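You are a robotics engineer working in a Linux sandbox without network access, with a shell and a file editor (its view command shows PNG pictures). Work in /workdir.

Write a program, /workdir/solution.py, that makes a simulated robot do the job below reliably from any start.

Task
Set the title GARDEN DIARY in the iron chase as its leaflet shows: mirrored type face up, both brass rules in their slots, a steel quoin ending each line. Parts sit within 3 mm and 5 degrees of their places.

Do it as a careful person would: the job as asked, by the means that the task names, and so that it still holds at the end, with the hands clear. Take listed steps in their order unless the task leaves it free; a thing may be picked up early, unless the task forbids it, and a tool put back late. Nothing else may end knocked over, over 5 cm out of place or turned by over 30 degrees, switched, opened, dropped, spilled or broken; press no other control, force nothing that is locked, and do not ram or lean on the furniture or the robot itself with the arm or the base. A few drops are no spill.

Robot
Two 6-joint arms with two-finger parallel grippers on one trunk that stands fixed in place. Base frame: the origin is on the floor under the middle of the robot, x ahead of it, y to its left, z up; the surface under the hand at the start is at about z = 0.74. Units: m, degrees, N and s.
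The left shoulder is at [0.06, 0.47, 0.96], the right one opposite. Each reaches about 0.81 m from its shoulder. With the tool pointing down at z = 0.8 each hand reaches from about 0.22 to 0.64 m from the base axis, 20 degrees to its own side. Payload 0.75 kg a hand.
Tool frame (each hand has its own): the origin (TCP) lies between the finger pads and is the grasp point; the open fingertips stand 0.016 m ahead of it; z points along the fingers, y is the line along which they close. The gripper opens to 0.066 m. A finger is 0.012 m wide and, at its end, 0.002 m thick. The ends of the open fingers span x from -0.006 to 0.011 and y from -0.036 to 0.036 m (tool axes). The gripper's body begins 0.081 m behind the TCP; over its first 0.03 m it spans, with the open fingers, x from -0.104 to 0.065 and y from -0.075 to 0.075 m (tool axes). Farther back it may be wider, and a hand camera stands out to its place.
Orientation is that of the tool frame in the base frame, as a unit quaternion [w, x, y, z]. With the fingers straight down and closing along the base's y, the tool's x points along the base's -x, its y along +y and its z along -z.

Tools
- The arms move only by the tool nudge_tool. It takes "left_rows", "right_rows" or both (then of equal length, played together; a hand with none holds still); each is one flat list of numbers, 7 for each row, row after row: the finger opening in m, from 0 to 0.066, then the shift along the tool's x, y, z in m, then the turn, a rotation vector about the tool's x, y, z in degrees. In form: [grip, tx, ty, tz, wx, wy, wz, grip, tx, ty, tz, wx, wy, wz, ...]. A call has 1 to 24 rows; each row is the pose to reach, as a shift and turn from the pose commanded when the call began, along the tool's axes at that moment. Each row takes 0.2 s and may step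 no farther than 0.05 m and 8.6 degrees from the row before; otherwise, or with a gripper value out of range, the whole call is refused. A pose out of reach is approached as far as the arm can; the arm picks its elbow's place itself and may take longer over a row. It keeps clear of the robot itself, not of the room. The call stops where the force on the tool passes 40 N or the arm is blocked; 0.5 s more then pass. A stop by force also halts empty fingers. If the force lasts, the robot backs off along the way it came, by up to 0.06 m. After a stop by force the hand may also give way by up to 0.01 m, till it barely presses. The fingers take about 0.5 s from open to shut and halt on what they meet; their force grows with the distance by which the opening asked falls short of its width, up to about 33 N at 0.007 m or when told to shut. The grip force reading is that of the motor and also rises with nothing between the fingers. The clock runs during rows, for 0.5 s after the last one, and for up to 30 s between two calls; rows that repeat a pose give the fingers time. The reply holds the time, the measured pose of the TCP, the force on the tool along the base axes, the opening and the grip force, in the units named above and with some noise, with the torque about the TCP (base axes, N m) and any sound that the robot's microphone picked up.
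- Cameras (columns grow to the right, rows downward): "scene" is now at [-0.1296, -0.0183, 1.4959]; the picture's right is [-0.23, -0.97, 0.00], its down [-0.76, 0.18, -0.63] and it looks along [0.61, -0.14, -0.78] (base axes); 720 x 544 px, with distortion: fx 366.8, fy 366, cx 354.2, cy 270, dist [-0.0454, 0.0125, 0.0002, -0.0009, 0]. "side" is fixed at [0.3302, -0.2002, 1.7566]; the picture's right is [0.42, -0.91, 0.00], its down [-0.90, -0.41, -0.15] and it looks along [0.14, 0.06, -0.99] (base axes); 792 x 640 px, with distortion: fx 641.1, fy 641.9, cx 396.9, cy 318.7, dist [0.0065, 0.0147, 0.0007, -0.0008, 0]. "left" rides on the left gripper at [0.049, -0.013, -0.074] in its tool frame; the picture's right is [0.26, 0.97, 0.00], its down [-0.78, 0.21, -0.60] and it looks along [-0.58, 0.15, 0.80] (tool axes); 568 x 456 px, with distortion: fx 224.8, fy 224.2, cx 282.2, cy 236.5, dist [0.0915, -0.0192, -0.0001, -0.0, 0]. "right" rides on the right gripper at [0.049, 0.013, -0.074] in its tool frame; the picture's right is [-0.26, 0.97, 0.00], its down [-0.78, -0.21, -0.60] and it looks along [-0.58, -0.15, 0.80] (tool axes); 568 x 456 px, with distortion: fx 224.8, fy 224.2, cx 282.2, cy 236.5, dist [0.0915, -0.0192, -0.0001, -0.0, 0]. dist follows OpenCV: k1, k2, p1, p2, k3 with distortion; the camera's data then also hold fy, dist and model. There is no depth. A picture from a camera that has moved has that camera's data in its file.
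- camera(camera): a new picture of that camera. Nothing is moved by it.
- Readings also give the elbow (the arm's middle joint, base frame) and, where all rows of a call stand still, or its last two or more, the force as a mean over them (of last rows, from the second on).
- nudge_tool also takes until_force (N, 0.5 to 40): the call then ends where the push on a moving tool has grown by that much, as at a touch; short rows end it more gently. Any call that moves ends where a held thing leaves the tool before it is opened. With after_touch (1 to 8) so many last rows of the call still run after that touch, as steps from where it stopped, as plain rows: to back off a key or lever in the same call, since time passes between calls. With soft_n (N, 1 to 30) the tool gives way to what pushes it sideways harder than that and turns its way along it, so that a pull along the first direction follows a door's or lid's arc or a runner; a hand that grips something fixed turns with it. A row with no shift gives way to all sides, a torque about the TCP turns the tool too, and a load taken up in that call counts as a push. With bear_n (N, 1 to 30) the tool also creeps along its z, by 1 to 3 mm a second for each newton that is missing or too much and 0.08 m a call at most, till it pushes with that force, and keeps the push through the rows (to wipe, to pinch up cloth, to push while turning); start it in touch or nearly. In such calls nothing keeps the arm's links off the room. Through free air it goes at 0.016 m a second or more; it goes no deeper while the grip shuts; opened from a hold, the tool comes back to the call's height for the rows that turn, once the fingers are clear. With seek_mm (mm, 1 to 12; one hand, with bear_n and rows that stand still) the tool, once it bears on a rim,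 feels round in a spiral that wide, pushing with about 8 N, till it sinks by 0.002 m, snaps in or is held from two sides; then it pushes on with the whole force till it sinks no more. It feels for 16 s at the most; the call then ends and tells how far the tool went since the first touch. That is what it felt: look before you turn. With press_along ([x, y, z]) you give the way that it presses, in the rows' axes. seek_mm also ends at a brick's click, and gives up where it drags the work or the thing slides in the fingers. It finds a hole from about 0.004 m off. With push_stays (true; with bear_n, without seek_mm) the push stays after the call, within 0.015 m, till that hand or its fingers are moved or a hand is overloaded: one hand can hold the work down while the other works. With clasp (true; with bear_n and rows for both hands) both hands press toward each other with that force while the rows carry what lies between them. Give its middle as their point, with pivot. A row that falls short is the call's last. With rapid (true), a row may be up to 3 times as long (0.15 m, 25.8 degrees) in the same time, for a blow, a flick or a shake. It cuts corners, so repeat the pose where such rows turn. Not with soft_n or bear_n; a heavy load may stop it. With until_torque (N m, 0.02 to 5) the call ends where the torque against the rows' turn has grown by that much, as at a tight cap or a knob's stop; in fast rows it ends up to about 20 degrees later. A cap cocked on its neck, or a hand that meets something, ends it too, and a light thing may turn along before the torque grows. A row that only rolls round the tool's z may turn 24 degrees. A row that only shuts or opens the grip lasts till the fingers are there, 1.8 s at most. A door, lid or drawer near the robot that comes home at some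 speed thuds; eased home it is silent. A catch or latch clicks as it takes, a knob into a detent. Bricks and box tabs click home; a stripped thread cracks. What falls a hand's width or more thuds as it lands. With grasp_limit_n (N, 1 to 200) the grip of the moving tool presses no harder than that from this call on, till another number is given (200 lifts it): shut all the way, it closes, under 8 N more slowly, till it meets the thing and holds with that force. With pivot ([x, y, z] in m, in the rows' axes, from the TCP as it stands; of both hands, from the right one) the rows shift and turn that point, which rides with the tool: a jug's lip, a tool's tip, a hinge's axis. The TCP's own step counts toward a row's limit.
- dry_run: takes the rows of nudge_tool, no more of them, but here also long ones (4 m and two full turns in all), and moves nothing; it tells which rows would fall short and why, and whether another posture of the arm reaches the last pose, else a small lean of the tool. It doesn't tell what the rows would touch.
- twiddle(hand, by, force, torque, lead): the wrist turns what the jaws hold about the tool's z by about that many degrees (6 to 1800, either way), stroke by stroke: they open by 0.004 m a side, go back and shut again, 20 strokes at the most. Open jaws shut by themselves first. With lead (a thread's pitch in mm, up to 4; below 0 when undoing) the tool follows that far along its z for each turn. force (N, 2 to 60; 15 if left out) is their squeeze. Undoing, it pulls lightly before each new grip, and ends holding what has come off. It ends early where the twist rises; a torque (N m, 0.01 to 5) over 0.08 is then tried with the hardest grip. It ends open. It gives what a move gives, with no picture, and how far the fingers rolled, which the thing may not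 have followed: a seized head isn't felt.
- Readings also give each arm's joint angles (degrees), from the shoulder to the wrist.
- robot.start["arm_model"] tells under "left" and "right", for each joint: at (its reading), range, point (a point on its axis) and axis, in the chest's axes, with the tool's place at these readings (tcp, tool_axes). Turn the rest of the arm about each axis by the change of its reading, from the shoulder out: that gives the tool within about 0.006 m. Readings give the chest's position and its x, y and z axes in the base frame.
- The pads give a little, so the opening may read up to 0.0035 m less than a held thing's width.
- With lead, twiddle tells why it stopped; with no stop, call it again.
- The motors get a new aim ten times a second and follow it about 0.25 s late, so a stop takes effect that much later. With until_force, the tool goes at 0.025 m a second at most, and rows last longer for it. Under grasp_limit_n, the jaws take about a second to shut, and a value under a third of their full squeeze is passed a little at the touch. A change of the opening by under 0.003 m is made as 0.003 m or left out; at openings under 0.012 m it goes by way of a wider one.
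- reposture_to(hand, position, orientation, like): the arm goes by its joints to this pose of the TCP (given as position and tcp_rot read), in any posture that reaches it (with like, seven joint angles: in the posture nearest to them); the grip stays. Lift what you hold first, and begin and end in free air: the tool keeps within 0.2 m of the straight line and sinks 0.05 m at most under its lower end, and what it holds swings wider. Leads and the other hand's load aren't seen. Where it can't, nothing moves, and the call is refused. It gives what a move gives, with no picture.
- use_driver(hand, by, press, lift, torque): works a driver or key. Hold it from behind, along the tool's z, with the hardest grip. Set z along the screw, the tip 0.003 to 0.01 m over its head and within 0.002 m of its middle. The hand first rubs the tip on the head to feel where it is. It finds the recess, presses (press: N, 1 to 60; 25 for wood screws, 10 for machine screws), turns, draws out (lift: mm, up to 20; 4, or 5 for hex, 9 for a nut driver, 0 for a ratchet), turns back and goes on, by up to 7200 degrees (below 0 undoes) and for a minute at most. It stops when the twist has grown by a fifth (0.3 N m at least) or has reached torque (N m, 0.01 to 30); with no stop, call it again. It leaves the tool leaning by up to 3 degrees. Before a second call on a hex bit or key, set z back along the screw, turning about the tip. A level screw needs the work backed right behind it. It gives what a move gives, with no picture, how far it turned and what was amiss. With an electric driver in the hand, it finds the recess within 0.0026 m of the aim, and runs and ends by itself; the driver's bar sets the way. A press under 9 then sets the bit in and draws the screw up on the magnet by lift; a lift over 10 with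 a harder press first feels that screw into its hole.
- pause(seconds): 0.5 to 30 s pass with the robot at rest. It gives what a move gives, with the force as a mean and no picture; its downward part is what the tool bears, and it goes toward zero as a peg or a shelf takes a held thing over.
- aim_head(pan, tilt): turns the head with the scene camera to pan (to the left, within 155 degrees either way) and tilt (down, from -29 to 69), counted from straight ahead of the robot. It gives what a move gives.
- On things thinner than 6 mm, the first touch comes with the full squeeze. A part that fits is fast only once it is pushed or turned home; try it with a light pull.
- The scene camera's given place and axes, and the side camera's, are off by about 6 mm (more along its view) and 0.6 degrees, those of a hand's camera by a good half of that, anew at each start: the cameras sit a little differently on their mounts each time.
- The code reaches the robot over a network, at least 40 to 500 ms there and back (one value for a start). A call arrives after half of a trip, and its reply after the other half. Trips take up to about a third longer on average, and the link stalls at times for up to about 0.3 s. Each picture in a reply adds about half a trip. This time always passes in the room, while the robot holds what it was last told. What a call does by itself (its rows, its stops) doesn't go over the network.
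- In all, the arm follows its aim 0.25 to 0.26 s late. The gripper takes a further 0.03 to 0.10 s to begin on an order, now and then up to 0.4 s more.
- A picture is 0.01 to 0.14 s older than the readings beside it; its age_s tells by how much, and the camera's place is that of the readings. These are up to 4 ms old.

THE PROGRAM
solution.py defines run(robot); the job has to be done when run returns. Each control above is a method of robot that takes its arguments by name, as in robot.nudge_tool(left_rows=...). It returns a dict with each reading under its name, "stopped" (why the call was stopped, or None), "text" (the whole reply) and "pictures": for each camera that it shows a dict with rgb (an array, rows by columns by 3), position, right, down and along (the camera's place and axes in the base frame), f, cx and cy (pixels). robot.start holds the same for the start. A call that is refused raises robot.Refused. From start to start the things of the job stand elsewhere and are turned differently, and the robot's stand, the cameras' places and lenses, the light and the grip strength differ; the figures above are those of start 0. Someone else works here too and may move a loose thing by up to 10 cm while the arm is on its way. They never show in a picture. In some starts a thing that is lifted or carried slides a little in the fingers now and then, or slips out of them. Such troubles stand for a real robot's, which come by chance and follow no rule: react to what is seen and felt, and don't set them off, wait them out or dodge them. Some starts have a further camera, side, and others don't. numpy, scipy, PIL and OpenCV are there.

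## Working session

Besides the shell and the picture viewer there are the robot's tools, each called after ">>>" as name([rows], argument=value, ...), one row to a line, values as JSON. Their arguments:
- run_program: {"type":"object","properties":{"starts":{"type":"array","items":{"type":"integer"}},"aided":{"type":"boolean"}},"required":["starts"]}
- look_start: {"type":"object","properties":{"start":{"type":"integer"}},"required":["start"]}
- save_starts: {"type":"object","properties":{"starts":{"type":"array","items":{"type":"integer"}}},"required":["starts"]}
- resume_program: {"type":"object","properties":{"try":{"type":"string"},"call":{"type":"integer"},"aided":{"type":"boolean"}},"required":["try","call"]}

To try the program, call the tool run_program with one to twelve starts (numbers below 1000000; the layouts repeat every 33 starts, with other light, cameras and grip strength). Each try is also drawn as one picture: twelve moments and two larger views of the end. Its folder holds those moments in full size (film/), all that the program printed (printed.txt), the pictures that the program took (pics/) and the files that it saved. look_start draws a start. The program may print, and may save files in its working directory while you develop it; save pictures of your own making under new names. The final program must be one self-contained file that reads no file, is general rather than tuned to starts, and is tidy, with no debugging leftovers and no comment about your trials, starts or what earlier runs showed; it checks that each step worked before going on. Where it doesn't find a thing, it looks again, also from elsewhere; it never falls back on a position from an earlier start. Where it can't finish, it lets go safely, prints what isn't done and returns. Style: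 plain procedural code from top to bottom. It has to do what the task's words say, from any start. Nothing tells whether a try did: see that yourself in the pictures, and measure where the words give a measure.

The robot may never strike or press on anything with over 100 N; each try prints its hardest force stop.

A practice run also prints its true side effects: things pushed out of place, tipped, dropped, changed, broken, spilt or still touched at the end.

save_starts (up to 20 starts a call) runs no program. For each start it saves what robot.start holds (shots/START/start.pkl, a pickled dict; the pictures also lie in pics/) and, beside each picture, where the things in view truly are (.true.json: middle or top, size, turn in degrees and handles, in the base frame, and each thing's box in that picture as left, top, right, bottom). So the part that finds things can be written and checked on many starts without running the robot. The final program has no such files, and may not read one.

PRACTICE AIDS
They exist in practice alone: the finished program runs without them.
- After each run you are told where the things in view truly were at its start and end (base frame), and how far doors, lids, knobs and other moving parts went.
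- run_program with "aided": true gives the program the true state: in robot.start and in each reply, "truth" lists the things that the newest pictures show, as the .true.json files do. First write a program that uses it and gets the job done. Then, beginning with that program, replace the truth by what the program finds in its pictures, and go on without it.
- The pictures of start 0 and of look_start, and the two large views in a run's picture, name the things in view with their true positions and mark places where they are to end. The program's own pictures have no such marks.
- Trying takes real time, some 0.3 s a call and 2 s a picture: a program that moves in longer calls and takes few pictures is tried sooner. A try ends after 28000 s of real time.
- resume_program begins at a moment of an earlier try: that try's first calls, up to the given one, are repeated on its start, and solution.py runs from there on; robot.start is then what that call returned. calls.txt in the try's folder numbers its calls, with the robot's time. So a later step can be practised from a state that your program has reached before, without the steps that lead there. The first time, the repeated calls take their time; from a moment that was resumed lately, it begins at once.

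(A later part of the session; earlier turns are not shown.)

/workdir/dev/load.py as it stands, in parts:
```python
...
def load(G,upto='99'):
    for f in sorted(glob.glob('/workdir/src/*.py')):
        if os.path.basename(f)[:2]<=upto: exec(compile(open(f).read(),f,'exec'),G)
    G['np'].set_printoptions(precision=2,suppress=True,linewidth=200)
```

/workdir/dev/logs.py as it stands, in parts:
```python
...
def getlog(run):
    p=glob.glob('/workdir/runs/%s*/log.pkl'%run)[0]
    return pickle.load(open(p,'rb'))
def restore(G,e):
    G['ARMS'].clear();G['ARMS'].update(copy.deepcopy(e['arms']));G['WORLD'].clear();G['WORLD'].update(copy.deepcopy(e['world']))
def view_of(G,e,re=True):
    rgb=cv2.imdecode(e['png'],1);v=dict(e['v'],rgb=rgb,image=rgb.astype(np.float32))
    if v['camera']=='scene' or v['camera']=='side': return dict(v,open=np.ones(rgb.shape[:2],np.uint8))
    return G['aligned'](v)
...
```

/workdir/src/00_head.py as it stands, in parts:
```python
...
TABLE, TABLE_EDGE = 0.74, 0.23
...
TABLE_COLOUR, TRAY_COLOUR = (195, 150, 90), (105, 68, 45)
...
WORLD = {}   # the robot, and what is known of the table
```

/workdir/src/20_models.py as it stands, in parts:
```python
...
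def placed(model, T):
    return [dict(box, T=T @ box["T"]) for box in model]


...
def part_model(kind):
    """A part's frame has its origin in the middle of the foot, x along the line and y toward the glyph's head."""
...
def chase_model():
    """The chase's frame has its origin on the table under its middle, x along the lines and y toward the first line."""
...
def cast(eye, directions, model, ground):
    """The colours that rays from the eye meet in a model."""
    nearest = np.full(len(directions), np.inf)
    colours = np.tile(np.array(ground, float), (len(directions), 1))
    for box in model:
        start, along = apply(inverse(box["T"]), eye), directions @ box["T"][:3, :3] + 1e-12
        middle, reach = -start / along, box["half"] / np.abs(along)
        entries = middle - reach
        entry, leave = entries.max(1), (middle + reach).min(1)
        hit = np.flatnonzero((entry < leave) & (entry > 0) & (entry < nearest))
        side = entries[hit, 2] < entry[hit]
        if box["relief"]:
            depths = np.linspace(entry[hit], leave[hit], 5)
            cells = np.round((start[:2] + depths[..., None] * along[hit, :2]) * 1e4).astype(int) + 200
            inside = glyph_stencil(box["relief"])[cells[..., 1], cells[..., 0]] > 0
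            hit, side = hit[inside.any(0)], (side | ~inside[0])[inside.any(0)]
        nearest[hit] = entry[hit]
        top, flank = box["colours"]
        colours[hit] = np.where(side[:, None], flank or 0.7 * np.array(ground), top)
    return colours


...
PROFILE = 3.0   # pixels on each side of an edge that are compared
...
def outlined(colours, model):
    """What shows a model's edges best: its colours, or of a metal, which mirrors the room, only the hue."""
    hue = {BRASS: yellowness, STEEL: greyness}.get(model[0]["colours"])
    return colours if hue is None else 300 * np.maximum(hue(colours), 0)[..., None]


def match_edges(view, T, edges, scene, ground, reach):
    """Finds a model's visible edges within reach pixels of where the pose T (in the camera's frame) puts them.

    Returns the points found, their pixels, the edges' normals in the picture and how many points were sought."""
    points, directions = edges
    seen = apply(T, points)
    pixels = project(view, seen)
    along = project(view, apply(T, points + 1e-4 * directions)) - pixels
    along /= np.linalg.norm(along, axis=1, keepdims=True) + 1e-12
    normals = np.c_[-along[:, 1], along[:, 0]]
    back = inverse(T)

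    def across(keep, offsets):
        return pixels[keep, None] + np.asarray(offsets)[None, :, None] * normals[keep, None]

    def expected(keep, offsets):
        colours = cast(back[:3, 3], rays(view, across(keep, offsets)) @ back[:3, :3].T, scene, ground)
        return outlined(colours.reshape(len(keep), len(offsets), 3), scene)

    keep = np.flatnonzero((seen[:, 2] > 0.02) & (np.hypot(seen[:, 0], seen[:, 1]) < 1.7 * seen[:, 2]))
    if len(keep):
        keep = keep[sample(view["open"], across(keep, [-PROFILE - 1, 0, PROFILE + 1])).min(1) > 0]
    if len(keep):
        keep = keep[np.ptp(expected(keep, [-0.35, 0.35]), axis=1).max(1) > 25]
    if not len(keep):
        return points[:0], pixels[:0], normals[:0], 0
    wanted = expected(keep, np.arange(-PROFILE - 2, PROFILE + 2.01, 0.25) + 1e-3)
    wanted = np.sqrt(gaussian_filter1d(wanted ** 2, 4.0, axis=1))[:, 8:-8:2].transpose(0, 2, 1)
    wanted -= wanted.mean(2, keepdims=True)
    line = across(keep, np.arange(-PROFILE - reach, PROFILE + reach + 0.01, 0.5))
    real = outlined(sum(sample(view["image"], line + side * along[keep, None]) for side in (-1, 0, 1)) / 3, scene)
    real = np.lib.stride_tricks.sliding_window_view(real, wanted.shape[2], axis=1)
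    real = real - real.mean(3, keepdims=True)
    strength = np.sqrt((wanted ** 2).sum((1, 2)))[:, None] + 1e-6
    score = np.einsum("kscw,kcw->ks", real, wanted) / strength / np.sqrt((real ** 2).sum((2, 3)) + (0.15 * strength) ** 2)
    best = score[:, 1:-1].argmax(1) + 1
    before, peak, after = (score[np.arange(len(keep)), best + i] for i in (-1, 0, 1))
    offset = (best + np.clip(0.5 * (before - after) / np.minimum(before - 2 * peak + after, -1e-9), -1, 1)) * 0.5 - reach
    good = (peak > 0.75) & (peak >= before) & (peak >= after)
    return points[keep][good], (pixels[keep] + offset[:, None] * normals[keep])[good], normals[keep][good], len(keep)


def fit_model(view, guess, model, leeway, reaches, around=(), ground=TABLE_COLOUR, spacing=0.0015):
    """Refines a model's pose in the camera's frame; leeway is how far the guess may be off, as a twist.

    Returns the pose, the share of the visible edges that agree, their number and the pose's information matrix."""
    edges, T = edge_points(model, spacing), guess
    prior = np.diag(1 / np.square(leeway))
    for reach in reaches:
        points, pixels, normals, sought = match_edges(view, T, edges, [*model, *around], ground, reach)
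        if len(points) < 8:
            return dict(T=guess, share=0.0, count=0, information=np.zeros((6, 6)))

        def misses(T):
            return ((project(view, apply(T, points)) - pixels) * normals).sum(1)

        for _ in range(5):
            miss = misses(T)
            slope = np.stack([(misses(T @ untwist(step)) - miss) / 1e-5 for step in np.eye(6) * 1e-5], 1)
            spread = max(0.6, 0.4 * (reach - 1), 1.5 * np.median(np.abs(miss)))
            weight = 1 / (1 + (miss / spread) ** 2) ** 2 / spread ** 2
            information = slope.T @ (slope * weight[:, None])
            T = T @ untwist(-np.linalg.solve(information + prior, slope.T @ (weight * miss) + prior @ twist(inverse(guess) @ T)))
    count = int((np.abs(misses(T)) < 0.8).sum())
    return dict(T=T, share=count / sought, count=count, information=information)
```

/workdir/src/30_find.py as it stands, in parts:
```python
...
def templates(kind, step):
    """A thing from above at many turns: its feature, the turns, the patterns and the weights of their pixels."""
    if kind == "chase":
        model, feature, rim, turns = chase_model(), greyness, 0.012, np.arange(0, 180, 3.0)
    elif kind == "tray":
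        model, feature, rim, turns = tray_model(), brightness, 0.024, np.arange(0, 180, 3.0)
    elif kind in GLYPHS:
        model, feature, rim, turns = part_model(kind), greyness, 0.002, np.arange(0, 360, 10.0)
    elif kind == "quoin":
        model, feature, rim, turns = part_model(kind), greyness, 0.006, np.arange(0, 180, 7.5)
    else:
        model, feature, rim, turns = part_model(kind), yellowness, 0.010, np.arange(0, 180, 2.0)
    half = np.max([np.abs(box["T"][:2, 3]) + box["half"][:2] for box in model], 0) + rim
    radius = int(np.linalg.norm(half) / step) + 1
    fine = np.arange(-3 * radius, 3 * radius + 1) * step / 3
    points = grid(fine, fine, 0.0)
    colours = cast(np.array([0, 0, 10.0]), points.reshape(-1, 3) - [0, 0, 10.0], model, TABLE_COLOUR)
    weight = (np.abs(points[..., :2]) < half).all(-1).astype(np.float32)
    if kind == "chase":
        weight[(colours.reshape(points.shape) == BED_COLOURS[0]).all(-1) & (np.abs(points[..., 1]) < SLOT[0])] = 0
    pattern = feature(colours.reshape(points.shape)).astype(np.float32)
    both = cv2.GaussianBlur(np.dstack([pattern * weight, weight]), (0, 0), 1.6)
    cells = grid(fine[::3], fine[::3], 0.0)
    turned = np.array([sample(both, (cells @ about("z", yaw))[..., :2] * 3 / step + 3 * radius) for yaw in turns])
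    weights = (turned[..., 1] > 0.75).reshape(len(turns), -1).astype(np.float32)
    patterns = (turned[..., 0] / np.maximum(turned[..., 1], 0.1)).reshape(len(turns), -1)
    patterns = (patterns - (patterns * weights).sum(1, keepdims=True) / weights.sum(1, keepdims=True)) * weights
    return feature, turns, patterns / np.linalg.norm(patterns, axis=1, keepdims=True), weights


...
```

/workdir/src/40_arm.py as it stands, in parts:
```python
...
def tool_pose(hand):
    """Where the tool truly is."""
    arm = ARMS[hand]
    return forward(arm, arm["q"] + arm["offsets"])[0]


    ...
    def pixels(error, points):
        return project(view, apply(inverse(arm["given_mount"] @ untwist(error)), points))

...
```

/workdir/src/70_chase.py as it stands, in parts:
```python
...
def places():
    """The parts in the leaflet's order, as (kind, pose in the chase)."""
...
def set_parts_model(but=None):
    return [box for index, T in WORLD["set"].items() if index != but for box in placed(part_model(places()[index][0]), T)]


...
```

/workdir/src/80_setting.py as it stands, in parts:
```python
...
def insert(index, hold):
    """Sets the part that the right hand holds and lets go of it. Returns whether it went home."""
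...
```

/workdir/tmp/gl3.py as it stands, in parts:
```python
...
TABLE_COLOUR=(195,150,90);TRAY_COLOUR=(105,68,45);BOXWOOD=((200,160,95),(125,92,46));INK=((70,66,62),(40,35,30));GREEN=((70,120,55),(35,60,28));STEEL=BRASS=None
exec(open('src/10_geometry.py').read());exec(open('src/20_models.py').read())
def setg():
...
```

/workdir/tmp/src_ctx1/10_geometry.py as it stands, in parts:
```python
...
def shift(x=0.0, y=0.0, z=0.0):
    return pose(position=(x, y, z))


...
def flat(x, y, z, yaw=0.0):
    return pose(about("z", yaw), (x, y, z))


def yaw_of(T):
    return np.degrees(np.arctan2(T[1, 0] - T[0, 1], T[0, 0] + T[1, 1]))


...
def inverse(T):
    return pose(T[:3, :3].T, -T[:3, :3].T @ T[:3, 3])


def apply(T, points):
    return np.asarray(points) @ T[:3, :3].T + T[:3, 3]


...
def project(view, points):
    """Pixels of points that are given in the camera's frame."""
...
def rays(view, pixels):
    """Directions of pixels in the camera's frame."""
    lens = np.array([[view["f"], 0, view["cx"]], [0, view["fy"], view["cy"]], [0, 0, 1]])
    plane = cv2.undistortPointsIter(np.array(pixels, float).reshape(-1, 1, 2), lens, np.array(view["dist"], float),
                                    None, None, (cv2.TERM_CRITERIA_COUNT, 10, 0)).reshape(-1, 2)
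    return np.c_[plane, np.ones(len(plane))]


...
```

```bash
cd /workdir && cat dev/tr.py dev/pics.py dev/ov.py dev/crop.py dev/embed.py dev/load.py; cat tmp/lay2.py; cat tmp/exp15.py | cut -c1-300 | head -30; ls runs; ls shots | wc -l
```

```text
# tr.py RUN [from call] [to call] [m] : trace of a run
import sys;sys.path.insert(0,'/workdir/dev');from load import *;load(globals(),'99');from logs import *
np.set_printoptions(precision=1)
L=getlog(sys.argv[1]);a=int(sys.argv[2]) if len(sys.argv)>2 else 0;b=int(sys.argv[3]) if len(sys.argv)>3 else 9999;opt=sys.argv[4] if len(sys.argv)>4 else ''
def tw(T): return twist(T)*np.repeat([1000,180/np.pi],3)
def P(T): return '(%.1f,%.1f,%.1f|%.1f ln%.1f)'%(*T[:3,3]*1000,yaw_of(T),lean_of(T))
def sh(x):
    if isinstance(x,np.ndarray) and x.shape==(4,4): return P(x)
    if isinstance(x,dict): return x.get('kind','')+(P(x['T']) if 'kind' in x else '.')
    if isinstance(x,list): return '['+' '.join(sh(v) for v in x[:3])+']'
    return '%.4g'%x if isinstance(x,float) else str(x)
for e in L['log']:
    if not a<=e['n']<=b: continue
    k=e['k']
    if k=='view': print(e['n'],'VIEW',e['v']['camera'])
    if k=='fit' and 'f' in opt: print('    fit',e['what'],'%.2f'%e['share'],e['count'],tw(inverse(e['guess'])@e['T']))
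    if k=='call' and e['r'].get('stopped'): print(e['n'],'STOP',e['r']['stopped'])
    if k=='move' and 'm' in opt:
        t=e['targets'][-1] if e['targets'] else e['T']
        print(e['n'],'  mv',e['h'][0],len(e['targets']),(apply(t,PINCH)*1000).round().astype(int),'err',(apply(e['T'],PINCH)-apply(t,PINCH))*1000,np.degrees(twist(e['T']@inverse(t))[3:]),'gap %.1f'%(e['gap']*1000),*(['trim',np.degrees(e['trim'])] if 't' in opt else []))
    if k=='in' and 'arms' in e: print(e['n'],'>',e['name'],*[sh(x) for x in e['a'][:2]])
    if k=='out':
        if e['name']=='measure_held': print(e['n'],'< held',tw(e['a'][2]@inverse(e['r'])) if e['r'] is not None else None)
        elif e['name']=='measure_chase': print(e['n'],'< chase',e['r'],P(e['chase']))
        else: print(e['n'],'<',e['name'],sh(e['r']))
if 'l' in opt: print(' '.join(sh(p) for p in L['end']['world']['loose']))
# pics.py RUN n1,n2,... [scale] [cols] : sheet of logged views (by call number)
import sys;sys.path.insert(0,'/workdir/dev');from logs import *
L=getlog(sys.argv[1]);ns=[int(x) for x in sys.argv[2].split(',')];f=float(sys.argv[3]) if len(sys.argv)>3 else 1;cols=int(sys.argv[4]) if len(sys.argv)>4 else min(3,len(ns))
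V={e['n']:e for e in L['log'] if e['k']=='view'};ims=[]
for n in ns:
    im=cv2.resize(cv2.imdecode(V[n]['png'],1)[:,:,::-1],(int(568*f),int(456*f)),interpolation=cv2.INTER_CUBIC);cv2.putText(im,str(n),(5,20),0,.6,(0,255,0),2);ims.append(im)
while len(ims)%cols: ims.append(ims[0]*0)
cv2.imwrite('/workdir/tmp/a.png',np.vstack([np.hstack(ims[k:k+cols]) for k in range(0,len(ims),cols)]))
# ov.py RUN n1,n2 [scale] [cols] : views with the last chase fit (and part fits) of that call drawn in
import sys;sys.path.insert(0,'/workdir/dev');from load import *;load(globals());from logs import *
L=getlog(sys.argv[1]);ns=[int(x) for x in sys.argv[2].split(',')];f=float(sys.argv[3]) if len(sys.argv)>3 else 1;cols=int(sys.argv[4]) if len(sys.argv)>4 else min(3,len(ns))
V={e['n']:e for e in L['log'] if e['k']=='view'};ims=[]
for n in ns:
    im=cv2.resize(cv2.imdecode(V[n]['png'],1)[:,:,::-1],None,fx=f,fy=f,interpolation=cv2.INTER_CUBIC);cv2.putText(im,str(n),(5,20),0,.6,(0,255,0),2)
    fits=[e for e in L['log'] if e['k']=='fit' and e['n']==n and e['what']=='chase'][-1:]
    for e in fits:
        m=chase_model()[2:];m=[dict(b,T=b['T']@shift(z=b['half'][2]),half=b['half']*[1,1,1e-6]) for b in m]
        for p in project(V[n]['v'],apply(e['T'],edge_points(m,0.004)[0])): cv2.circle(im,tuple(int(round((c+.5)*f-.5)) for c in p),1,(255,255,0),-1)
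    ims.append(cv2.resize(im,(int(568*f),int(456*f))))
while len(ims)%cols: ims.append(ims[0]*0)
cv2.imwrite('/workdir/tmp/a.png',np.vstack([np.hstack(ims[k:k+cols]) for k in range(0,len(ims),cols)]))
# crop.py RUN n[:kind],... : zoom on the best fit of each view, model edges drawn below
import sys;sys.path.insert(0,'/workdir/dev');from load import *;load(globals());from logs import *
L=getlog(sys.argv[1]);V={e['n']:e for e in L['log'] if e['k']=='view'};top=[];bot=[];R=55;f=3
for a in sys.argv[2].split(','):
    n=int(a.split(':')[0]);k=a.split(':')[1] if ':' in a else None
    e=max((e for e in L['log'] if e['k']=='fit' and e['n']==n and e['what']!='chase' and k in (None,e['what'])),key=lambda e:e['count'])
    kind={'22x32':'quoin','150x8':'rule'}.get(e['what'],e['what'])
    x,y=(project(V[n]['v'],apply(e['T'],(0,0,0.015)))).astype(int)
    im=np.pad(cv2.imdecode(V[n]['png'],1)[:,:,::-1],((R,R),(R,R),(0,0)))[y:y+2*R,x:x+2*R]
    im=cv2.resize(im,None,fx=f,fy=f,interpolation=cv2.INTER_CUBIC);top.append(im.copy());cv2.putText(im,'%d %s %.2f'%(n,kind,e['share']),(5,20),0,.6,(0,255,0),2)
    for p in project(V[n]['v'],apply(e['T'],edge_points(part_model(kind),0.0015)[0])): cv2.circle(im,tuple(int(round((c+.5)*f-.5)) for c in p-(x-R,y-R)),1,(255,255,0),-1)
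    bot.append(im)
cv2.imwrite('/workdir/tmp/a.png',np.vstack([np.hstack(top),np.hstack(bot)]))
# usage: embed.py RUN [index|end] -> prints python code that restores ARMS/WORLD state
import sys,pickle,base64,zlib;sys.path.insert(0,'/workdir/dev');from logs import *
L=getlog(sys.argv[1]);w=sys.argv[2] if len(sys.argv)>2 else 'end'
if w=='end': st=L['end']
else: st=[e for e in L['log'] if 'arms' in e and e['n']<=int(w)][-1]
print("_ST=_pk.loads(__import__('zlib').decompress(__import__('base64').b64decode(%r)))"%base64.b64encode(zlib.compress(pickle.dumps(dict(arms=st['arms'],world=st['world'])))))
import glob,pickle,os,sys,time
def load(G,upto='99'):
    for f in sorted(glob.glob('/workdir/src/*.py')):
        if os.path.basename(f)[:2]<=upto: exec(compile(open(f).read(),f,'exec'),G)
    G['np'].set_printoptions(precision=2,suppress=True,linewidth=200)
import sys;sys.path.insert(0,'/workdir/dev');from load import *;load(globals(),'99');from logs import *
def layout(s):
    st=pickle.load(open('shots/%d/start.pkl'%s,'rb'));tr=truth(s)
    for h in HANDS: set_up_arm(st,h)
    c=[t for t in tr if 'chase' in t['name']][0]
    parts=[]
    for t in tr:
        n=t['name']
        k=n.split()[1].upper() if n.startswith('letter') else 'leaf' if 'leaf orn' in n else 'rule' if 'rule' in n else 'quoin' if 'quoin' in n else None
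        if k: parts.append(dict(kind=k,T=flat(*t['centre'][:2],.744,t['yaw']),merit=100))
    g=lambda k,left:[p['T'][:2,3] for p in parts if p['kind']==k and (p['T'][1,3]>-.15)==left][0]
    d=g('G',True)-g('Y',True)+g('A',True)-g('E',True);yl=np.degrees(np.arctan2(d[1],d[0]))
    d=g('I',False)-g('A',False)+g('D',False)-g('N',False);yr=np.degrees(np.arctan2(d[1],d[0]))
    trays=dict(left=flat(*g('G',True),TABLE,yl)@shift(.036,.027),right=flat(*g('N',False),TABLE,yr)@shift(.106,-.027))
    parts.append(dict(kind='rule',T=trays['left']@flat(0,.085,.004,0),merit=100));parts.append(dict(kind='quoin',T=trays['right']@flat(-.106,.081,.004,-90),merit=100))
    WORLD.update(chase=flat(*c['centre'][:2],TABLE,c['yaw']),loose=parts,trays=trays,set=[])
if __name__=='__main__':
  for s in range(33):
    layout(s);t0=time.process_time()
    C=WORLD['chase'];row='%d ch(%.2f,%.2f,%d)'%(s,*C[:2,3],yaw_of(C))
    if not workable(C,2):
        G=working_place()
        if G is None: print(row,'NO PLACE');continue
        way=G[:3,3]-C[:3,3];T,w=next(handles(way),(None,0))
        sw=np.vstack([apply(C,outline(OUTER))+k*way for k in np.linspace(0,1,12)])
        row+=' ->(%.2f,%.2f) room %d %s'%(*G[:2,3],1000*min(clearance(sw,t,np.array(TRAY)/2) for t in WORLD['trays'].values()),'NO HANDLE' if T is None else 'h(%d,%d) ln%d'%(*apply(inverse(C)@T,PINCH)[:2]*1000,180-lean_of(T)))
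        WORLD['chase']=G
    for p in list(WORLD['loose']):
        h='left' if p['T'][1,3]>-.15 else 'right'
        if h=='right' and next(grasps(h,p,True),None): continue
        g=next(grasps(h,p),None)
        if g is None: row+=' %s:NONE(%.3f)'%(p['kind'],from_shoulder(h,p['T'][:3,3])[0]);continue
        ln=180-lean_of(g[1]);sk=wrap(yaw_of(inverse(p['T'])@g[1]@inverse(g[0])))
        if ln>15 or p['kind']=='rule' or h=='right':
            sp=free_spot(h,p['kind'],g[0]);row+=' %s%s:%d/%d'%(h[0],p['kind'],round(ln),round(sk))+(' NOSPOT' if sp is None else '@%.2f,%.2f'%(*sp[:2,3],) if p['kind']=='rule' else '')
    print(row,'t%.0f'%(time.process_time()-t0))
_ST=_pk.loads(__import__('zlib').decompress(__import__('base64').b64decode(b'eJytV3s8lPkaxxhEt5Wky250KmorbSlS66HLKNO9dJDSGMNMMTPmImx8VIvwtrm82kIuuZVbKpe0Uz9FculCKNHKpeQSg+hs5bKvyzifs7vm2PM57x/zeed5nvf3fJ/b9/f7ecmH6k2XGX48cB1MnsZz4uNDb2Qey4EpGH5V4HJYbAEfx9TZQieu2wobOofHWOEkdBSwaDwezQ3HJtvwGHQOmy/gCek
_N0=315
def run(robot):
    ARMS.update(_ST['arms']); WORLD.update(_ST['world']); WORLD.update(robot=robot, working='right', set={i: places()[i][1] for i in range(13)})
    for index in range(13, 17):
        set_part(index)
    park('right')
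002_start1
004_start9
005_start9
006_start9
007_start9
008_start30
008_start8
009_start9
010_start9
011_start9
012_start9
013_start9
014_start9
015_start9
016_start9
017_start9
018_start9
019_start9
020_start100
020_start101
020_start102
020_start103
020_start104
020_start99
33
```

View /workdir/start0/pics/000_side.png

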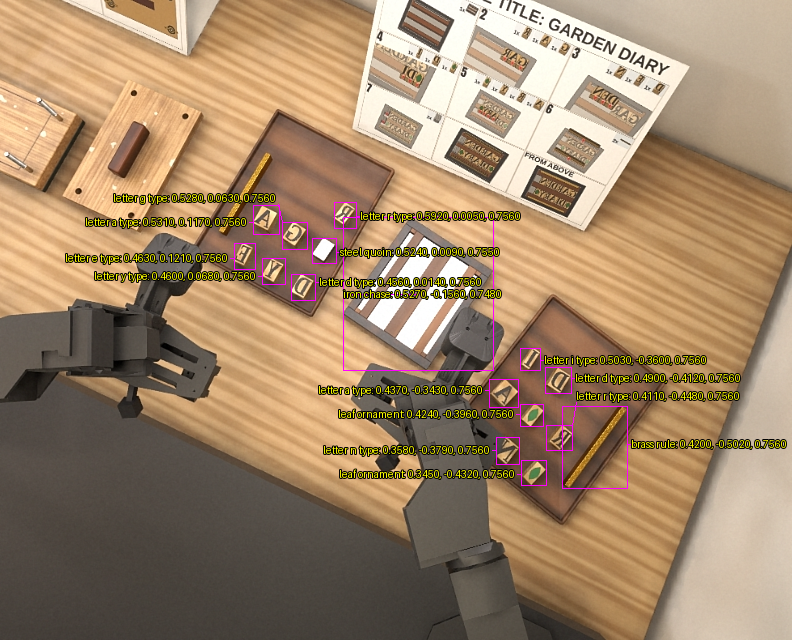

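```bash
cd /workdir && export OPENBLAS_NUM_THREADS=1 && cp -r src tmp/src_ctx2 && python - <<'P'
s=open('src/20_models.py').read()
s=s.replace('''    Returns the points found, their pixels, the edges' normals in the picture and how many points were sought."""''','''    Returns the indices of the points sought, which of them were found, their pixels and the edges' normals there."""''')
s=s.replace('''        return points[:0], pixels[:0], normals[:0], 0
''','''        return keep, keep > 0, pixels[:0], normals[:0]
''')
s=s.replace('''    return points[keep][good], (pixels[keep] + offset[:, None] * normals[keep])[good], normals[keep][good], len(keep)
''','''    return keep, good, (pixels[keep] + offset[:, None] * normals[keep])[good], normals[keep][good]
''')
s=s.replace('''    Returns the pose, the share of the visible edges that agree, their number and the pose's information matrix."""''','''    Returns the pose with its information matrix, the visible points of the edges, and which and how many of them agree."""''')
s=s.replace('''        points, pixels, normals, sought = match_edges(view, T, edges, [*model, *around], ground, reach)
        if len(points) < 8:
            return dict(T=guess, share=0.0, count=0, information=np.zeros((6, 6)))
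''','''        sought, agree, pixels, normals = match_edges(view, T, edges, [*model, *around], ground, reach)
        points = edges[0][sought[agree]]
        if len(points) < 8:
            T, agree, information = guess, agree & False, np.zeros((6, 6))
            break
''')
s=s.replace('''    count = int((np.abs(misses(T)) < 0.8).sum())
    return dict(T=T, share=count / sought, count=count, information=information)
''','''        agree[agree] = np.abs(misses(T)) < 0.8
    return dict(T=T, information=information, points=edges[0][sought], directions=edges[1][sought], agree=agree,
                count=int(agree.sum()), share=agree.sum() / max(1, len(agree)))


def share_of(fit, chosen):
    """The share of some of a fit's points that agree; a handful counts for little."""
    return fit["agree"][chosen].sum() / (chosen.sum() + 2)
''')
open('src/20_models.py','w').write(s)
P
cat > tmp/ch1.py <<'P'
# replay all chase measurements of a run, print overall share / end share
import sys;sys.path.insert(0,'/workdir/dev');from load import *;load(globals(),'99');from logs import *
for run in sys.argv[1:]:
    L=getlog(run);rows=[]
    V={e['n']:e for e in L['log'] if e['k']=='view' and e['v']['camera']=='right'}
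    F={e['n']:e for e in L['log'] if e['k']=='fit' and e['what']=='chase' and e['n'] in V}
    for n in list(F)[:60]:
        restore(globals(),V[n]);v=view_of(globals(),V[n]);T=v['T']@F[n]['T'];g=flat(*T[:2,3],TABLE,yaw_of(T))
        f=fit_model(v,inverse(v['T'])@g,chase_model(),(0.006,0.006,0.002,0.008,0.008,0.06),(10,5,2),set_parts_model(),spacing=0.003)
        e=np.abs(f['directions'][:,1])>.9
        rows.append('%d:%.2f/%d e%.2f/%d'%(n,f['share'],f['count'],share_of(f,e),e.sum()))
    print(run,' '.join(rows))
P
time python tmp/ch1.py 020_start104 020_start99 020_start101 | cut -c1-1500
```

```text
020_start104 38:0.85/645 e0.74/203 40:0.84/335 e0.90/69 52:0.88/570 e0.80/189 75:0.69/244 e0.33/58 82:0.65/239 e0.45/65 91:0.70/286 e0.67/90 98:0.70/235 e0.53/32 107:0.70/276 e0.90/50 114:0.78/290 e0.90/57 120:0.72/315 e0.90/68 127:0.73/301 e0.62/95 135:0.74/333 e0.90/94 187:0.69/337 e0.69/173 194:0.70/384 e0.74/204 201:0.64/311 e0.66/203 210:0.69/374 e0.73/241 217:0.72/230 e0.41/78 222:0.79/260 e0.59/93 229:0.78/228 e0.57/33 235:0.86/265 e0.90/47 242:0.79/267 e0.83/45 248:0.82/310 e0.96/53 289:0.80/259 e0.96/43 295:0.84/299 e0.95/53 313:0.68/274 e0.53/87 318:0.78/352 e0.82/64 342:0.69/328 e0.71/141 348:0.72/348 e0.71/132 355:0.66/335 e0.66/216 361:0.69/337 e0.64/175 368:0.57/178 e0.59/106 378:0.60/440 e0.72/263 400:0.47/123 e0.39/55 408:0.57/311 e0.61/168 415:0.62/237 e0.68/256 422:0.74/290 e0.72/261 441:0.64/267 e0.68/222 447:0.69/296 e0.73/224
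020_start99 53:0.72/504 e0.14/150 55:0.69/337 e0.21/71 66:0.68/479 e0.06/153 90:0.64/247 e0.10/61 99:0.60/308 e0.03/106 107:0.76/285 e0.38/35 112:0.75/377 e0.30/41 119:0.72/282 e0.22/58 126:0.73/371 e0.26/59 133:0.63/266 e0.23/79 142:0.66/386 e0.18/102 188:0.29/148 e0.07/262 190:0.68/412 e0.08/145 192:0.34/153 e0.06/199 194:0.68/410 e0.08/146 196:0.34/161 e0.07/201 198:0.68/407 e0.08/147 200:0.34/157 e0.06/202 202:0.69/411 e0.08/143 204:0.36/168 e0.07/199 206:0.68/407 e0.07/147 212:0.71/451 e0.14/150 221:0.37/174 e0.08/199 223:0.66/385 e0.08/146 225:0.32/167 e0.07/253 227:0.69/411 e0.08/146 229:0.35/157 e0.07/199 231:0.68/407 e0.07/146 233:0.31/157 e0.07/255 235:0.68/409 e0.10/144 237:0.35/167 e0.07/204 239:0.70/413 e0.09/144 245:0.70/442 e0.15/147 252:0.35/169 e0.06/194 254:0.66/365 e0.08/144 256:0.74/364 e0.82/261 258:0.68/413 e0.09/148 260:0.75/362 e0.82/256 262:0.69/406 e0.09/144 264:0.65/313 e0.63/258 266:0.68/412 e0.09/147 268:0.35/165 e0.07/203 270:0.68/406 e0.08/150 276:0.70/442 e0.15/148 283:0.72/358 e0.76/263 285:0.67/392 e0.09/144 287:0.32/144 e0.05/203 289:0.68/409 e0.09/146 291:0.32/144 e0.05/203 293:0.68/415 e0.09/149 295:0.35/162 e0.06/201 297:0.68/408 e0.09/147 299:0.35/160 e0.06/202 301:0.69/410 e0.09/146 307:0.70/450 e0.14/150 314:0.33/166 e0.02/253 316:0.68/406 e0.09/146 318:0.34/158 e0.07/211 320:0.69/408 e0.10/144 322:0.36/166 e0.07/201
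020_start101 38:0.80/557 e0.71/209 40:0.70/265 e0.95/71 47:0.81/495 e0.73/184 49:0.74/295 e0.94/69 61:0.86/558 e0.73/143 106:0.62/200 e0.26/56 113:0.67/239 e0.66/66 120:0.66/212 e0.62/43 128:0.70/263 e0.82/48 135:0.71/239 e0.85/53 141:0.72/306 e0.86/69 158:0.68/245 e0.82/58 165:0.68/230 e0.82/63 171:0.72/333 e0.83/90 196:0.63/265 e0.61/140 203:0.64/246 e0.59/113 210:0.61/250 e0.59/118 218:0.66/336 e0.68/144 225:0.62/272 e0.65/203 231:0.62/504 e0.59/400 238:0.56/148 e0.12/49 244:0.71/217 e0.44/82 265:0.65/173 e0.40/40 272:0.66/162 e0.58/31 278:0.76/211 e0.85/46 297:0.72/186 e0.80/39 302:0.68/256 e0.83/58 320:0.71/209 e0.94/62 325:0.76/256 e0.90/57 349:0.57/242 e0.63/136 354:0.62/349 e0.61/124 361:0.56/240 e0.62/170 370:0.61/323 e0.64/169 388:0.56/143 e0.57/89 397:0.55/338 e0.64/256 419:0.38/72 e0.25/34 430:0.56/263 e0.54/143 437:0.55/192 e0.57/265 445:0.70/360 e0.68/260 466:0.59/229 e0.64/226 472:0.66/356 e0.68/239
real	0m24.931s
user	0m24.587s
sys	0m0.274s
```

```bash
cd /workdir && export OPENBLAS_NUM_THREADS=1 && cat > dev/ag.py <<'P'
# ag.py RUN n1,n2 [scale] [cols] : chase refit of views, agreeing points green, others red
import sys;sys.path.insert(0,'/workdir/dev');from load import *;load(globals());from logs import *
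L=getlog(sys.argv[1]);ns=[int(x) for x in sys.argv[2].split(',')];f=float(sys.argv[3]) if len(sys.argv)>3 else 1;cols=int(sys.argv[4]) if len(sys.argv)>4 else min(3,len(ns))
V={e['n']:e for e in L['log'] if e['k']=='view'};ims=[]
for n in ns:
    restore(globals(),V[n]);v=view_of(globals(),V[n])
    T=v['T']@[e for e in L['log'] if e['k']=='fit' and e['n']==n and e['what']=='chase'][-1]['T'];g=flat(*T[:2,3],TABLE,yaw_of(T))
    H=[e for e in L['log'] if e['k']=='out' and e['name']=='measure_held' and e['n']==n]
    held=placed(part_model(H[0]['a'][1]),inverse(g)@tool_pose('right')@inverse(H[0]['r'])) if H else []
    r=fit_model(v,inverse(v['T'])@g,chase_model(),(0.006,0.006,0.002,0.008,0.008,0.06),(10,5,2),set_parts_model()+held,spacing=0.003)
    im=cv2.resize(v['rgb'][:,:,::-1],None,fx=f,fy=f,interpolation=cv2.INTER_CUBIC);e=np.abs(r['directions'][:,1])>.9
    cv2.putText(im,'%d %.2f e%.2f'%(n,r['share'],share_of(r,e)),(5,20),0,.6,(0,255,0),2)
    for p,a in zip(project(v,apply(r['T'],r['points'])),r['agree']): cv2.circle(im,tuple(int(round((c+.5)*f-.5)) for c in p),2 if f>1.2 else 1,(0,255,0) if a else (0,0,255),-1)
    ims.append(im)
while len(ims)%cols: ims.append(ims[0]*0)
cv2.imwrite('/workdir/tmp/a.png',np.vstack([np.hstack(ims[k:k+cols]) for k in range(0,len(ims),cols)]))
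P
python dev/ag.py 020_start101 106,238,419,430 1.3 2
```

```text
(no output)
```

View /workdir/tmp/a.png

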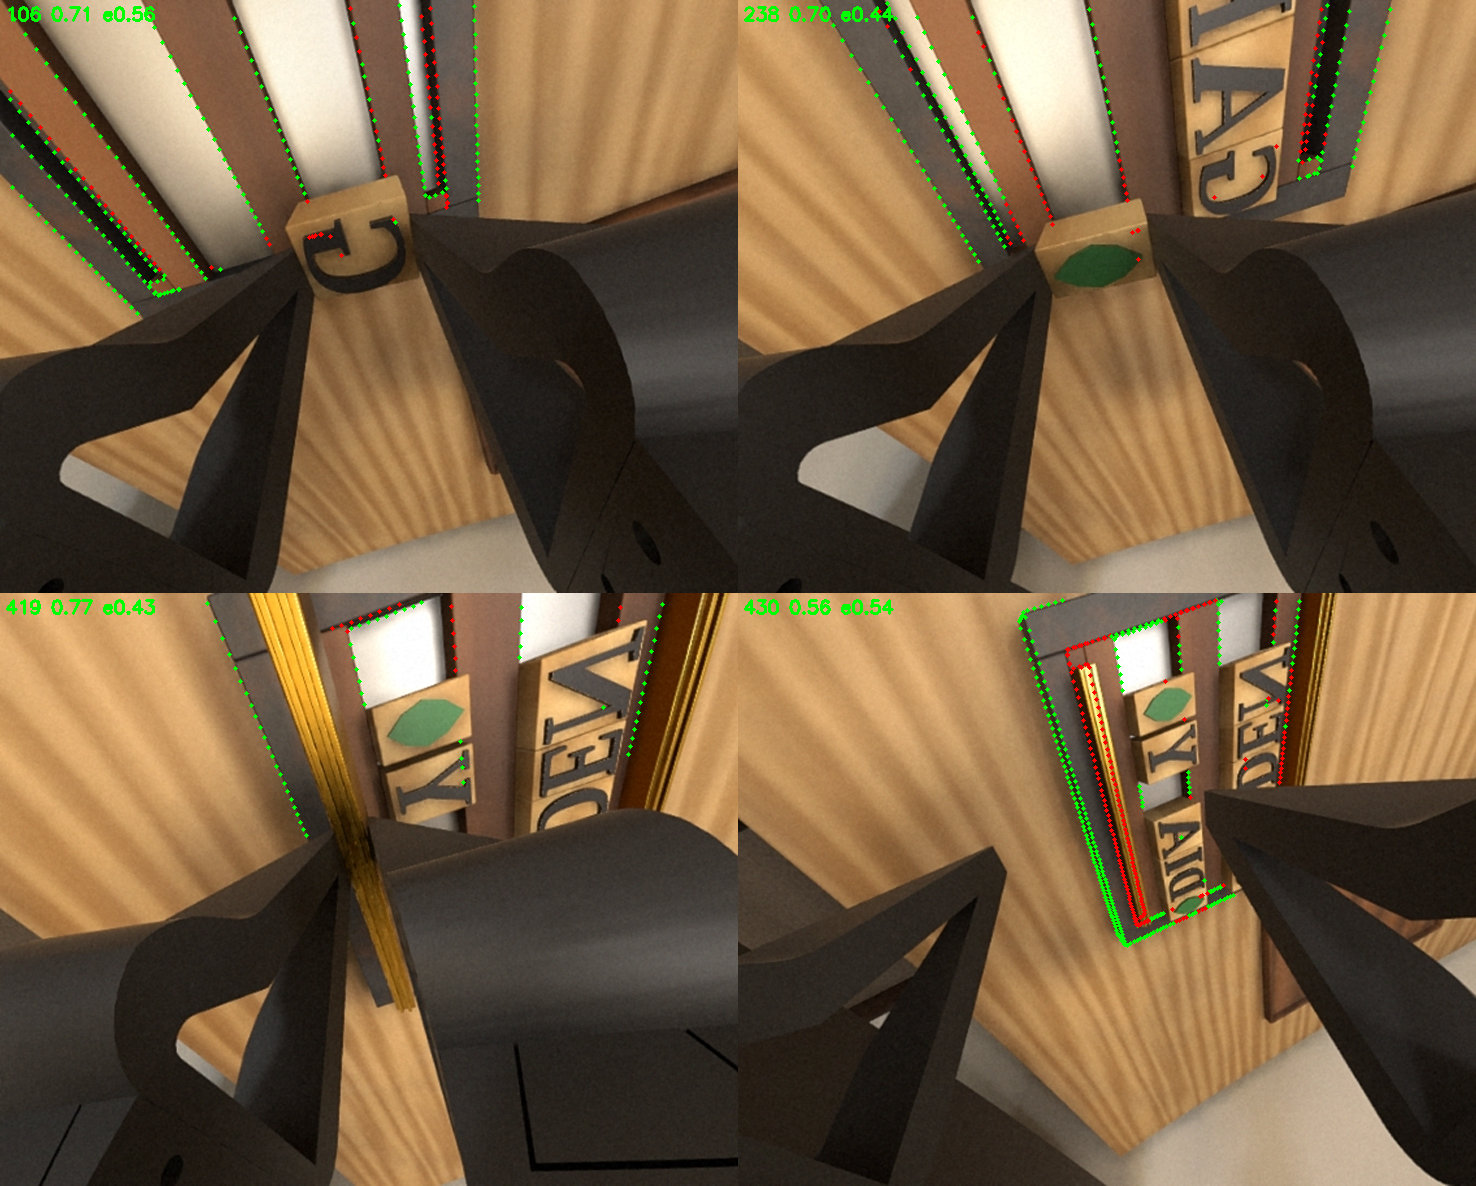

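```bash
cd /workdir && export OPENBLAS_NUM_THREADS=1 && python - <<'P'
s=open('src/20_models.py').read()
s=s.replace('''    """The colours that rays from the eye meet in a model."""''','''    """The colours that rays from the eye meet in a model, and after how many of their lengths."""''')
s=s.replace('''        colours[hit] = np.where(side[:, None], flank or 0.7 * np.array(ground), top)
    return colours
''','''        colours[hit] = np.where(side[:, None], flank or 0.7 * np.array(ground), top)
    return colours, nearest
''')
s=s.replace('''        colours = cast(back[:3, 3], rays(view, across(keep, offsets)) @ back[:3, :3].T, scene, ground)
        return outlined(colours.reshape(len(keep), len(offsets), 3), scene)
''','''        colours, depths = cast(back[:3, 3], rays(view, across(keep, offsets)) @ back[:3, :3].T, scene, ground)
        return outlined(colours.reshape(len(keep), -1, 3), scene), depths.reshape(len(keep), -1)
''')
s=s.replace('''        keep = keep[np.ptp(expected(keep, [-0.35, 0.35]), axis=1).max(1) > 25]
''','''        colours, depths = expected(keep, [-0.35, 0.35])
        keep = keep[(np.ptp(colours, axis=1).max(1) > 25) & (depths.max(1) > seen[keep, 2] - 0.002)]
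''')
s=s.replace("wanted = expected(keep, np.arange(-PROFILE - 2, PROFILE + 2.01, 0.25) + 1e-3)\n","wanted = expected(keep, np.arange(-PROFILE - 2, PROFILE + 2.01, 0.25) + 1e-3)[0]\n")
open('src/20_models.py','w').write(s)
s=open('src/30_find.py').read()
s=s.replace("model, TABLE_COLOUR)\n    weight","model, TABLE_COLOUR)[0]\n    weight")
open('src/30_find.py','w').write(s)
P
cat > tmp/ch1.py <<'P'
import sys;sys.path.insert(0,'/workdir/dev');from load import *;load(globals(),'99');from logs import *
for run in sys.argv[1:]:
    L=getlog(run);rows=[]
    V={e['n']:e for e in L['log'] if e['k']=='view' and e['v']['camera']=='right'}
    F={e['n']:e for e in L['log'] if e['k']=='fit' and e['what']=='chase' and e['n'] in V}
    for n in list(F)[:45]:
        restore(globals(),V[n]);v=view_of(globals(),V[n]);T=v['T']@F[n]['T'];g=flat(*T[:2,3],TABLE,yaw_of(T))
        H=[e for e in L['log'] if e['k']=='out' and e['name']=='measure_held' and e['n']==n]
        S=[e for e in L['log'] if e['k']=='out' and e['name']=='check_seat' and e['n']==n]
        if S: WORLD['set'][S[0]['a'][1]]=places()[S[0]['a'][1]][1]
        row='%d%s:'%(n,'h' if H else 's' if S else '')
        for du in (0,0.013,-0.013):
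            G=g@shift(du)
            held=placed(part_model(H[0]['a'][1]),inverse(G)@tool_pose('right')@inverse(H[0]['r'])) if H else []
            f=fit_model(v,inverse(v['T'])@G,chase_model(),(0.006,0.006,0.002,0.008,0.008,0.06),(10,5,2),set_parts_model()+held,spacing=0.003)
            e=np.abs(f['directions'][:,1])>.9;off=(inverse(g)@v['T']@f['T'])[0,3]*1000
            row+=' %.2f e%.2f/%d'%(f['share'],share_of(f,e),e.sum())+('(%.0f)'%off) if du==0 or abs(off)>3 else ' ok'
        rows.append(row)
    print(run);print('\n'.join(' | '.join(rows[i:i+2]) for i in range(0,len(rows),2)))
P
(python tmp/ch1.py 020_start104 > tmp/o1.txt & python tmp/ch1.py 020_start101 > tmp/o2.txt; wait); cat tmp/o1.txt tmp/o2.txt
```

```text
020_start104
38: 0.85 e0.74/202(-0) 0.57 e0.12/217(14) 0.58 e0.15/190(-14) | 40: 0.84 e0.90/69(-0) 0.71 e0.20/59(14) ok
52: 0.89 e0.80/179(0) 0.60 e0.11/176(13) 0.61 e0.16/178(-14) | 75h: 0.80 e0.86/20(-0) 0.74 e0.00/0(13) 0.56 e0.08/89(-21)
82h: 0.72 e0.86/12(-0) 0.65 e0.29/15(10) 0.55 e0.01/72(-15) | 91s: 0.76 e0.90/67(-0) 0.58 e0.03/34(9) 0.51 e0.04/110(-14)
98h: 0.76 e0.90/18(-0) 0.68 e0.06/30(8) 0.75 e0.00/0(-13) | 107s: 0.71 e0.93/40(-0) ok 0.63 e0.06/33(-12)
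114h: 0.79 e0.93/39(-0) ok 0.72 e0.15/31(-19) | 120s: 0.75 e0.93/56(-0) ok 0.64 e0.12/47(-14)
127h: 0.78 e0.77/64(-0) 0.54 e0.10/127(14) 0.71 e0.16/43(-15) | 135s: 0.74 e0.90/89(-0) 0.49 e0.07/147(14) 0.62 e0.15/60(-15)
187h: 0.71 e0.71/165(0) 0.45 e0.17/198(13) 0.56 e0.22/94(-14) | 194s: 0.72 e0.75/196(-0) 0.44 e0.18/223(14) 0.52 e0.18/127(-14)
201h: 0.69 e0.69/181(-0) 0.36 e0.11/246(14) 0.39 e0.08/169(-14) | 210s: 0.72 e0.74/211(-0) 0.35 e0.14/274(6) 0.36 e0.07/210(-14)
217h: 0.83 e0.74/37(0) 0.68 e0.00/15(13) 0.57 e0.07/93(-10) | 222s: 0.91 e0.90/69(-0) 0.62 e0.00/51(13) 0.60 e0.08/91(-12)
229h: 0.82 e0.53/13(-0) 0.76 e0.07/26(9) 0.78 e0.06/15(-14) | 235s: 0.87 e0.95/39(-0) 0.69 e0.04/43(8) 0.71 e0.06/48(-13)
242h: 0.81 e0.95/35(-0) 0.67 e0.07/39(7) 0.72 e0.16/29(-9) | 248s: 0.84 e0.96/45(-0) 0.67 e0.06/46(8) 0.72 e0.04/43(-10)
289h: 0.85 e0.95/42(0) ok 0.78 e0.13/29(-22) | 295s: 0.85 e0.96/48(-0) ok 0.69 e0.06/46(-21)
313h: 0.77 e0.74/56(0) 0.50 e0.08/102(13) 0.69 e0.18/42(-22) | 318s: 0.80 e0.80/59(-0) 0.55 e0.05/102(13) 0.70 e0.18/49(-23)
342h: 0.73 e0.71/131(0) 0.45 e0.21/144(13) 0.51 e0.12/83(-14) | 348s: 0.74 e0.72/123(-0) 0.48 e0.17/149(13) 0.57 e0.06/79(-14)
355h: 0.68 e0.69/200(-0) 0.35 e0.17/212(15) 0.37 e0.14/153(-13) | 361s: 0.72 e0.65/160(-0) 0.36 e0.08/226(15) 0.46 e0.16/158(-13)
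368h: 0.64 e0.73/84(-0) 0.47 e0.35/79(13) 0.41 e0.29/54(-14) | 378s: 0.72 e0.74/221(-0) 0.36 e0.08/221(13) 0.39 e0.05/148(-20)
400h: 0.75 e0.55/38(-0) 0.38 e0.16/92(13) 0.81 e0.00/0(-13) | 408s: 0.72 e0.64/130(-0) 0.42 e0.06/175(13) 0.57 e0.05/57(-15)
415h: 0.67 e0.70/218(-0) 0.26 e0.24/199(17) 0.14 e0.03/210(-14) | 422s: 0.81 e0.77/233(0) 0.24 e0.11/233(14) 0.19 e0.02/232(-14)
441h: 0.67 e0.71/207(-0) 0.30 e0.13/194(15) 0.26 e0.08/196(-14) | 447s: 0.71 e0.75/218(-0) 0.28 e0.06/215(15) 0.26 e0.05/210(-14)
020_start101
38: 0.83 e0.70/208(0) 0.57 e0.12/215(14) 0.57 e0.13/193(-14) | 40: 0.72 e0.95/71(-0) 0.57 e0.23/64(14) ok
47: 0.85 e0.72/182(0) 0.61 e0.14/181(14) 0.57 e0.14/179(-14) | 49: 0.76 e0.94/70(-0) 0.62 e0.23/64(14) ok
61: 0.86 e0.73/142(0) 0.64 e0.12/150(14) 0.65 e0.14/138(-14) | 106h: 0.74 e0.88/14(0) 0.71 e0.00/0(13) 0.55 e0.01/67(-13)
113s: 0.73 e0.84/42(0) 0.56 e0.03/34(7) 0.48 e0.02/92(-12) | 120h: 0.74 e0.92/23(-0) 0.64 e0.10/38(7) 0.73 e0.00/1(-13)
128s: 0.72 e0.91/45(-0) 0.58 e0.07/57(15) 0.60 e0.08/37(-14) | 135h: 0.75 e0.96/45(-0) 0.60 e0.06/51(14) 0.63 e0.05/38(-12)
141s: 0.74 e0.94/62(-0) 0.58 e0.11/71(14) 0.61 e0.11/52(-14) | 158h: 0.69 e0.88/54(0) ok 0.56 e0.06/45(-14)
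165h: 0.70 e0.88/57(0) 0.46 e0.08/104(15) 0.58 e0.08/47(-14) | 171s: 0.74 e0.93/80(0) 0.49 e0.08/129(14) 0.58 e0.13/68(-14)
196h: 0.67 e0.64/134(0) 0.40 e0.16/188(14) 0.53 e0.16/72(-14) | 203h: 0.67 e0.62/105(-0) 0.43 e0.15/176(14) 0.58 e0.17/56(-15)
210h: 0.63 e0.62/114(-0) 0.39 e0.16/182(14) 0.54 e0.12/58(-15) | 218s: 0.67 e0.70/135(0) 0.42 e0.14/205(14) 0.52 e0.13/81(-15)
225h: 0.66 e0.69/191(-0) 0.29 e0.09/259(14) 0.33 e0.07/179(-14) | 231s: 0.72 e0.77/238(-0) 0.37 e0.13/288(13) 0.38 e0.07/204(-14)
238h: 0.71 e0.69/11(-0) 0.67 e0.21/17(8) 0.55 e0.14/77(-14) | 244s: 0.81 e0.64/51(-0) 0.61 e0.00/39(12) 0.55 e0.04/87(-13)
265h: 0.74 e0.79/17(-0) 0.69 e0.10/27(7) 0.74 e0.00/3(-13) | 272h: 0.74 e0.90/18(-0) 0.67 e0.13/29(6) 0.71 e0.00/3(-13)
278s: 0.82 e0.95/40(-0) 0.60 e0.00/47(13) 0.68 e0.05/37(-12) | 297h: 0.75 e0.92/34(0) 0.61 e0.07/42(9) 0.67 e0.17/22(-9)
302s: 0.79 e0.96/50(0) 0.57 e0.02/53(10) 0.63 e0.08/48(-8) | 320h: 0.76 e0.96/49(0) 0.56 e0.04/54(11) 0.64 e0.16/35(-21)
325s: 0.79 e0.96/53(-0) 0.54 e0.05/56(21) 0.61 e0.04/50(-8) | 349h: 0.61 e0.64/112(-0) 0.31 e0.16/159(13) 0.47 e0.21/56(-20)
354s: 0.67 e0.67/112(-0) 0.40 e0.12/162(13) 0.53 e0.18/63(-20) | 361h: 0.56 e0.63/162(-0) 0.21 e0.06/230(14) 0.26 e0.06/146(-13)
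370s: 0.62 e0.65/159(0) 0.32 e0.08/225(14) 0.36 e0.06/125(-17) | 388h: 0.75 e0.67/76(0) 0.41 e0.26/96(13) 0.51 e0.28/41(-14)
397s: 0.70 e0.68/210(-0) 0.35 e0.12/237(13) 0.45 e0.15/141(-14) | 419h: 0.75 e0.43/19(-0) 0.41 e0.20/63(13) 0.71 e0.00/0(-13)
430s: 0.70 e0.58/113(0) 0.41 e0.10/177(13) 0.52 e0.05/53(-15) | 437h: 0.62 e0.61/230(-0) 0.34 e0.35/187(16) 0.11 e0.01/223(-13)
445s: 0.73 e0.71/239(-0) 0.32 e0.10/229(14) 0.30 e0.02/184(-16) | 466h: 0.61 e0.66/220(0) 0.26 e0.13/187(15) ok
472s: 0.67 e0.70/222(-0) 0.26 e0.06/221(15) 0.29 e0.01/157(-15)
```

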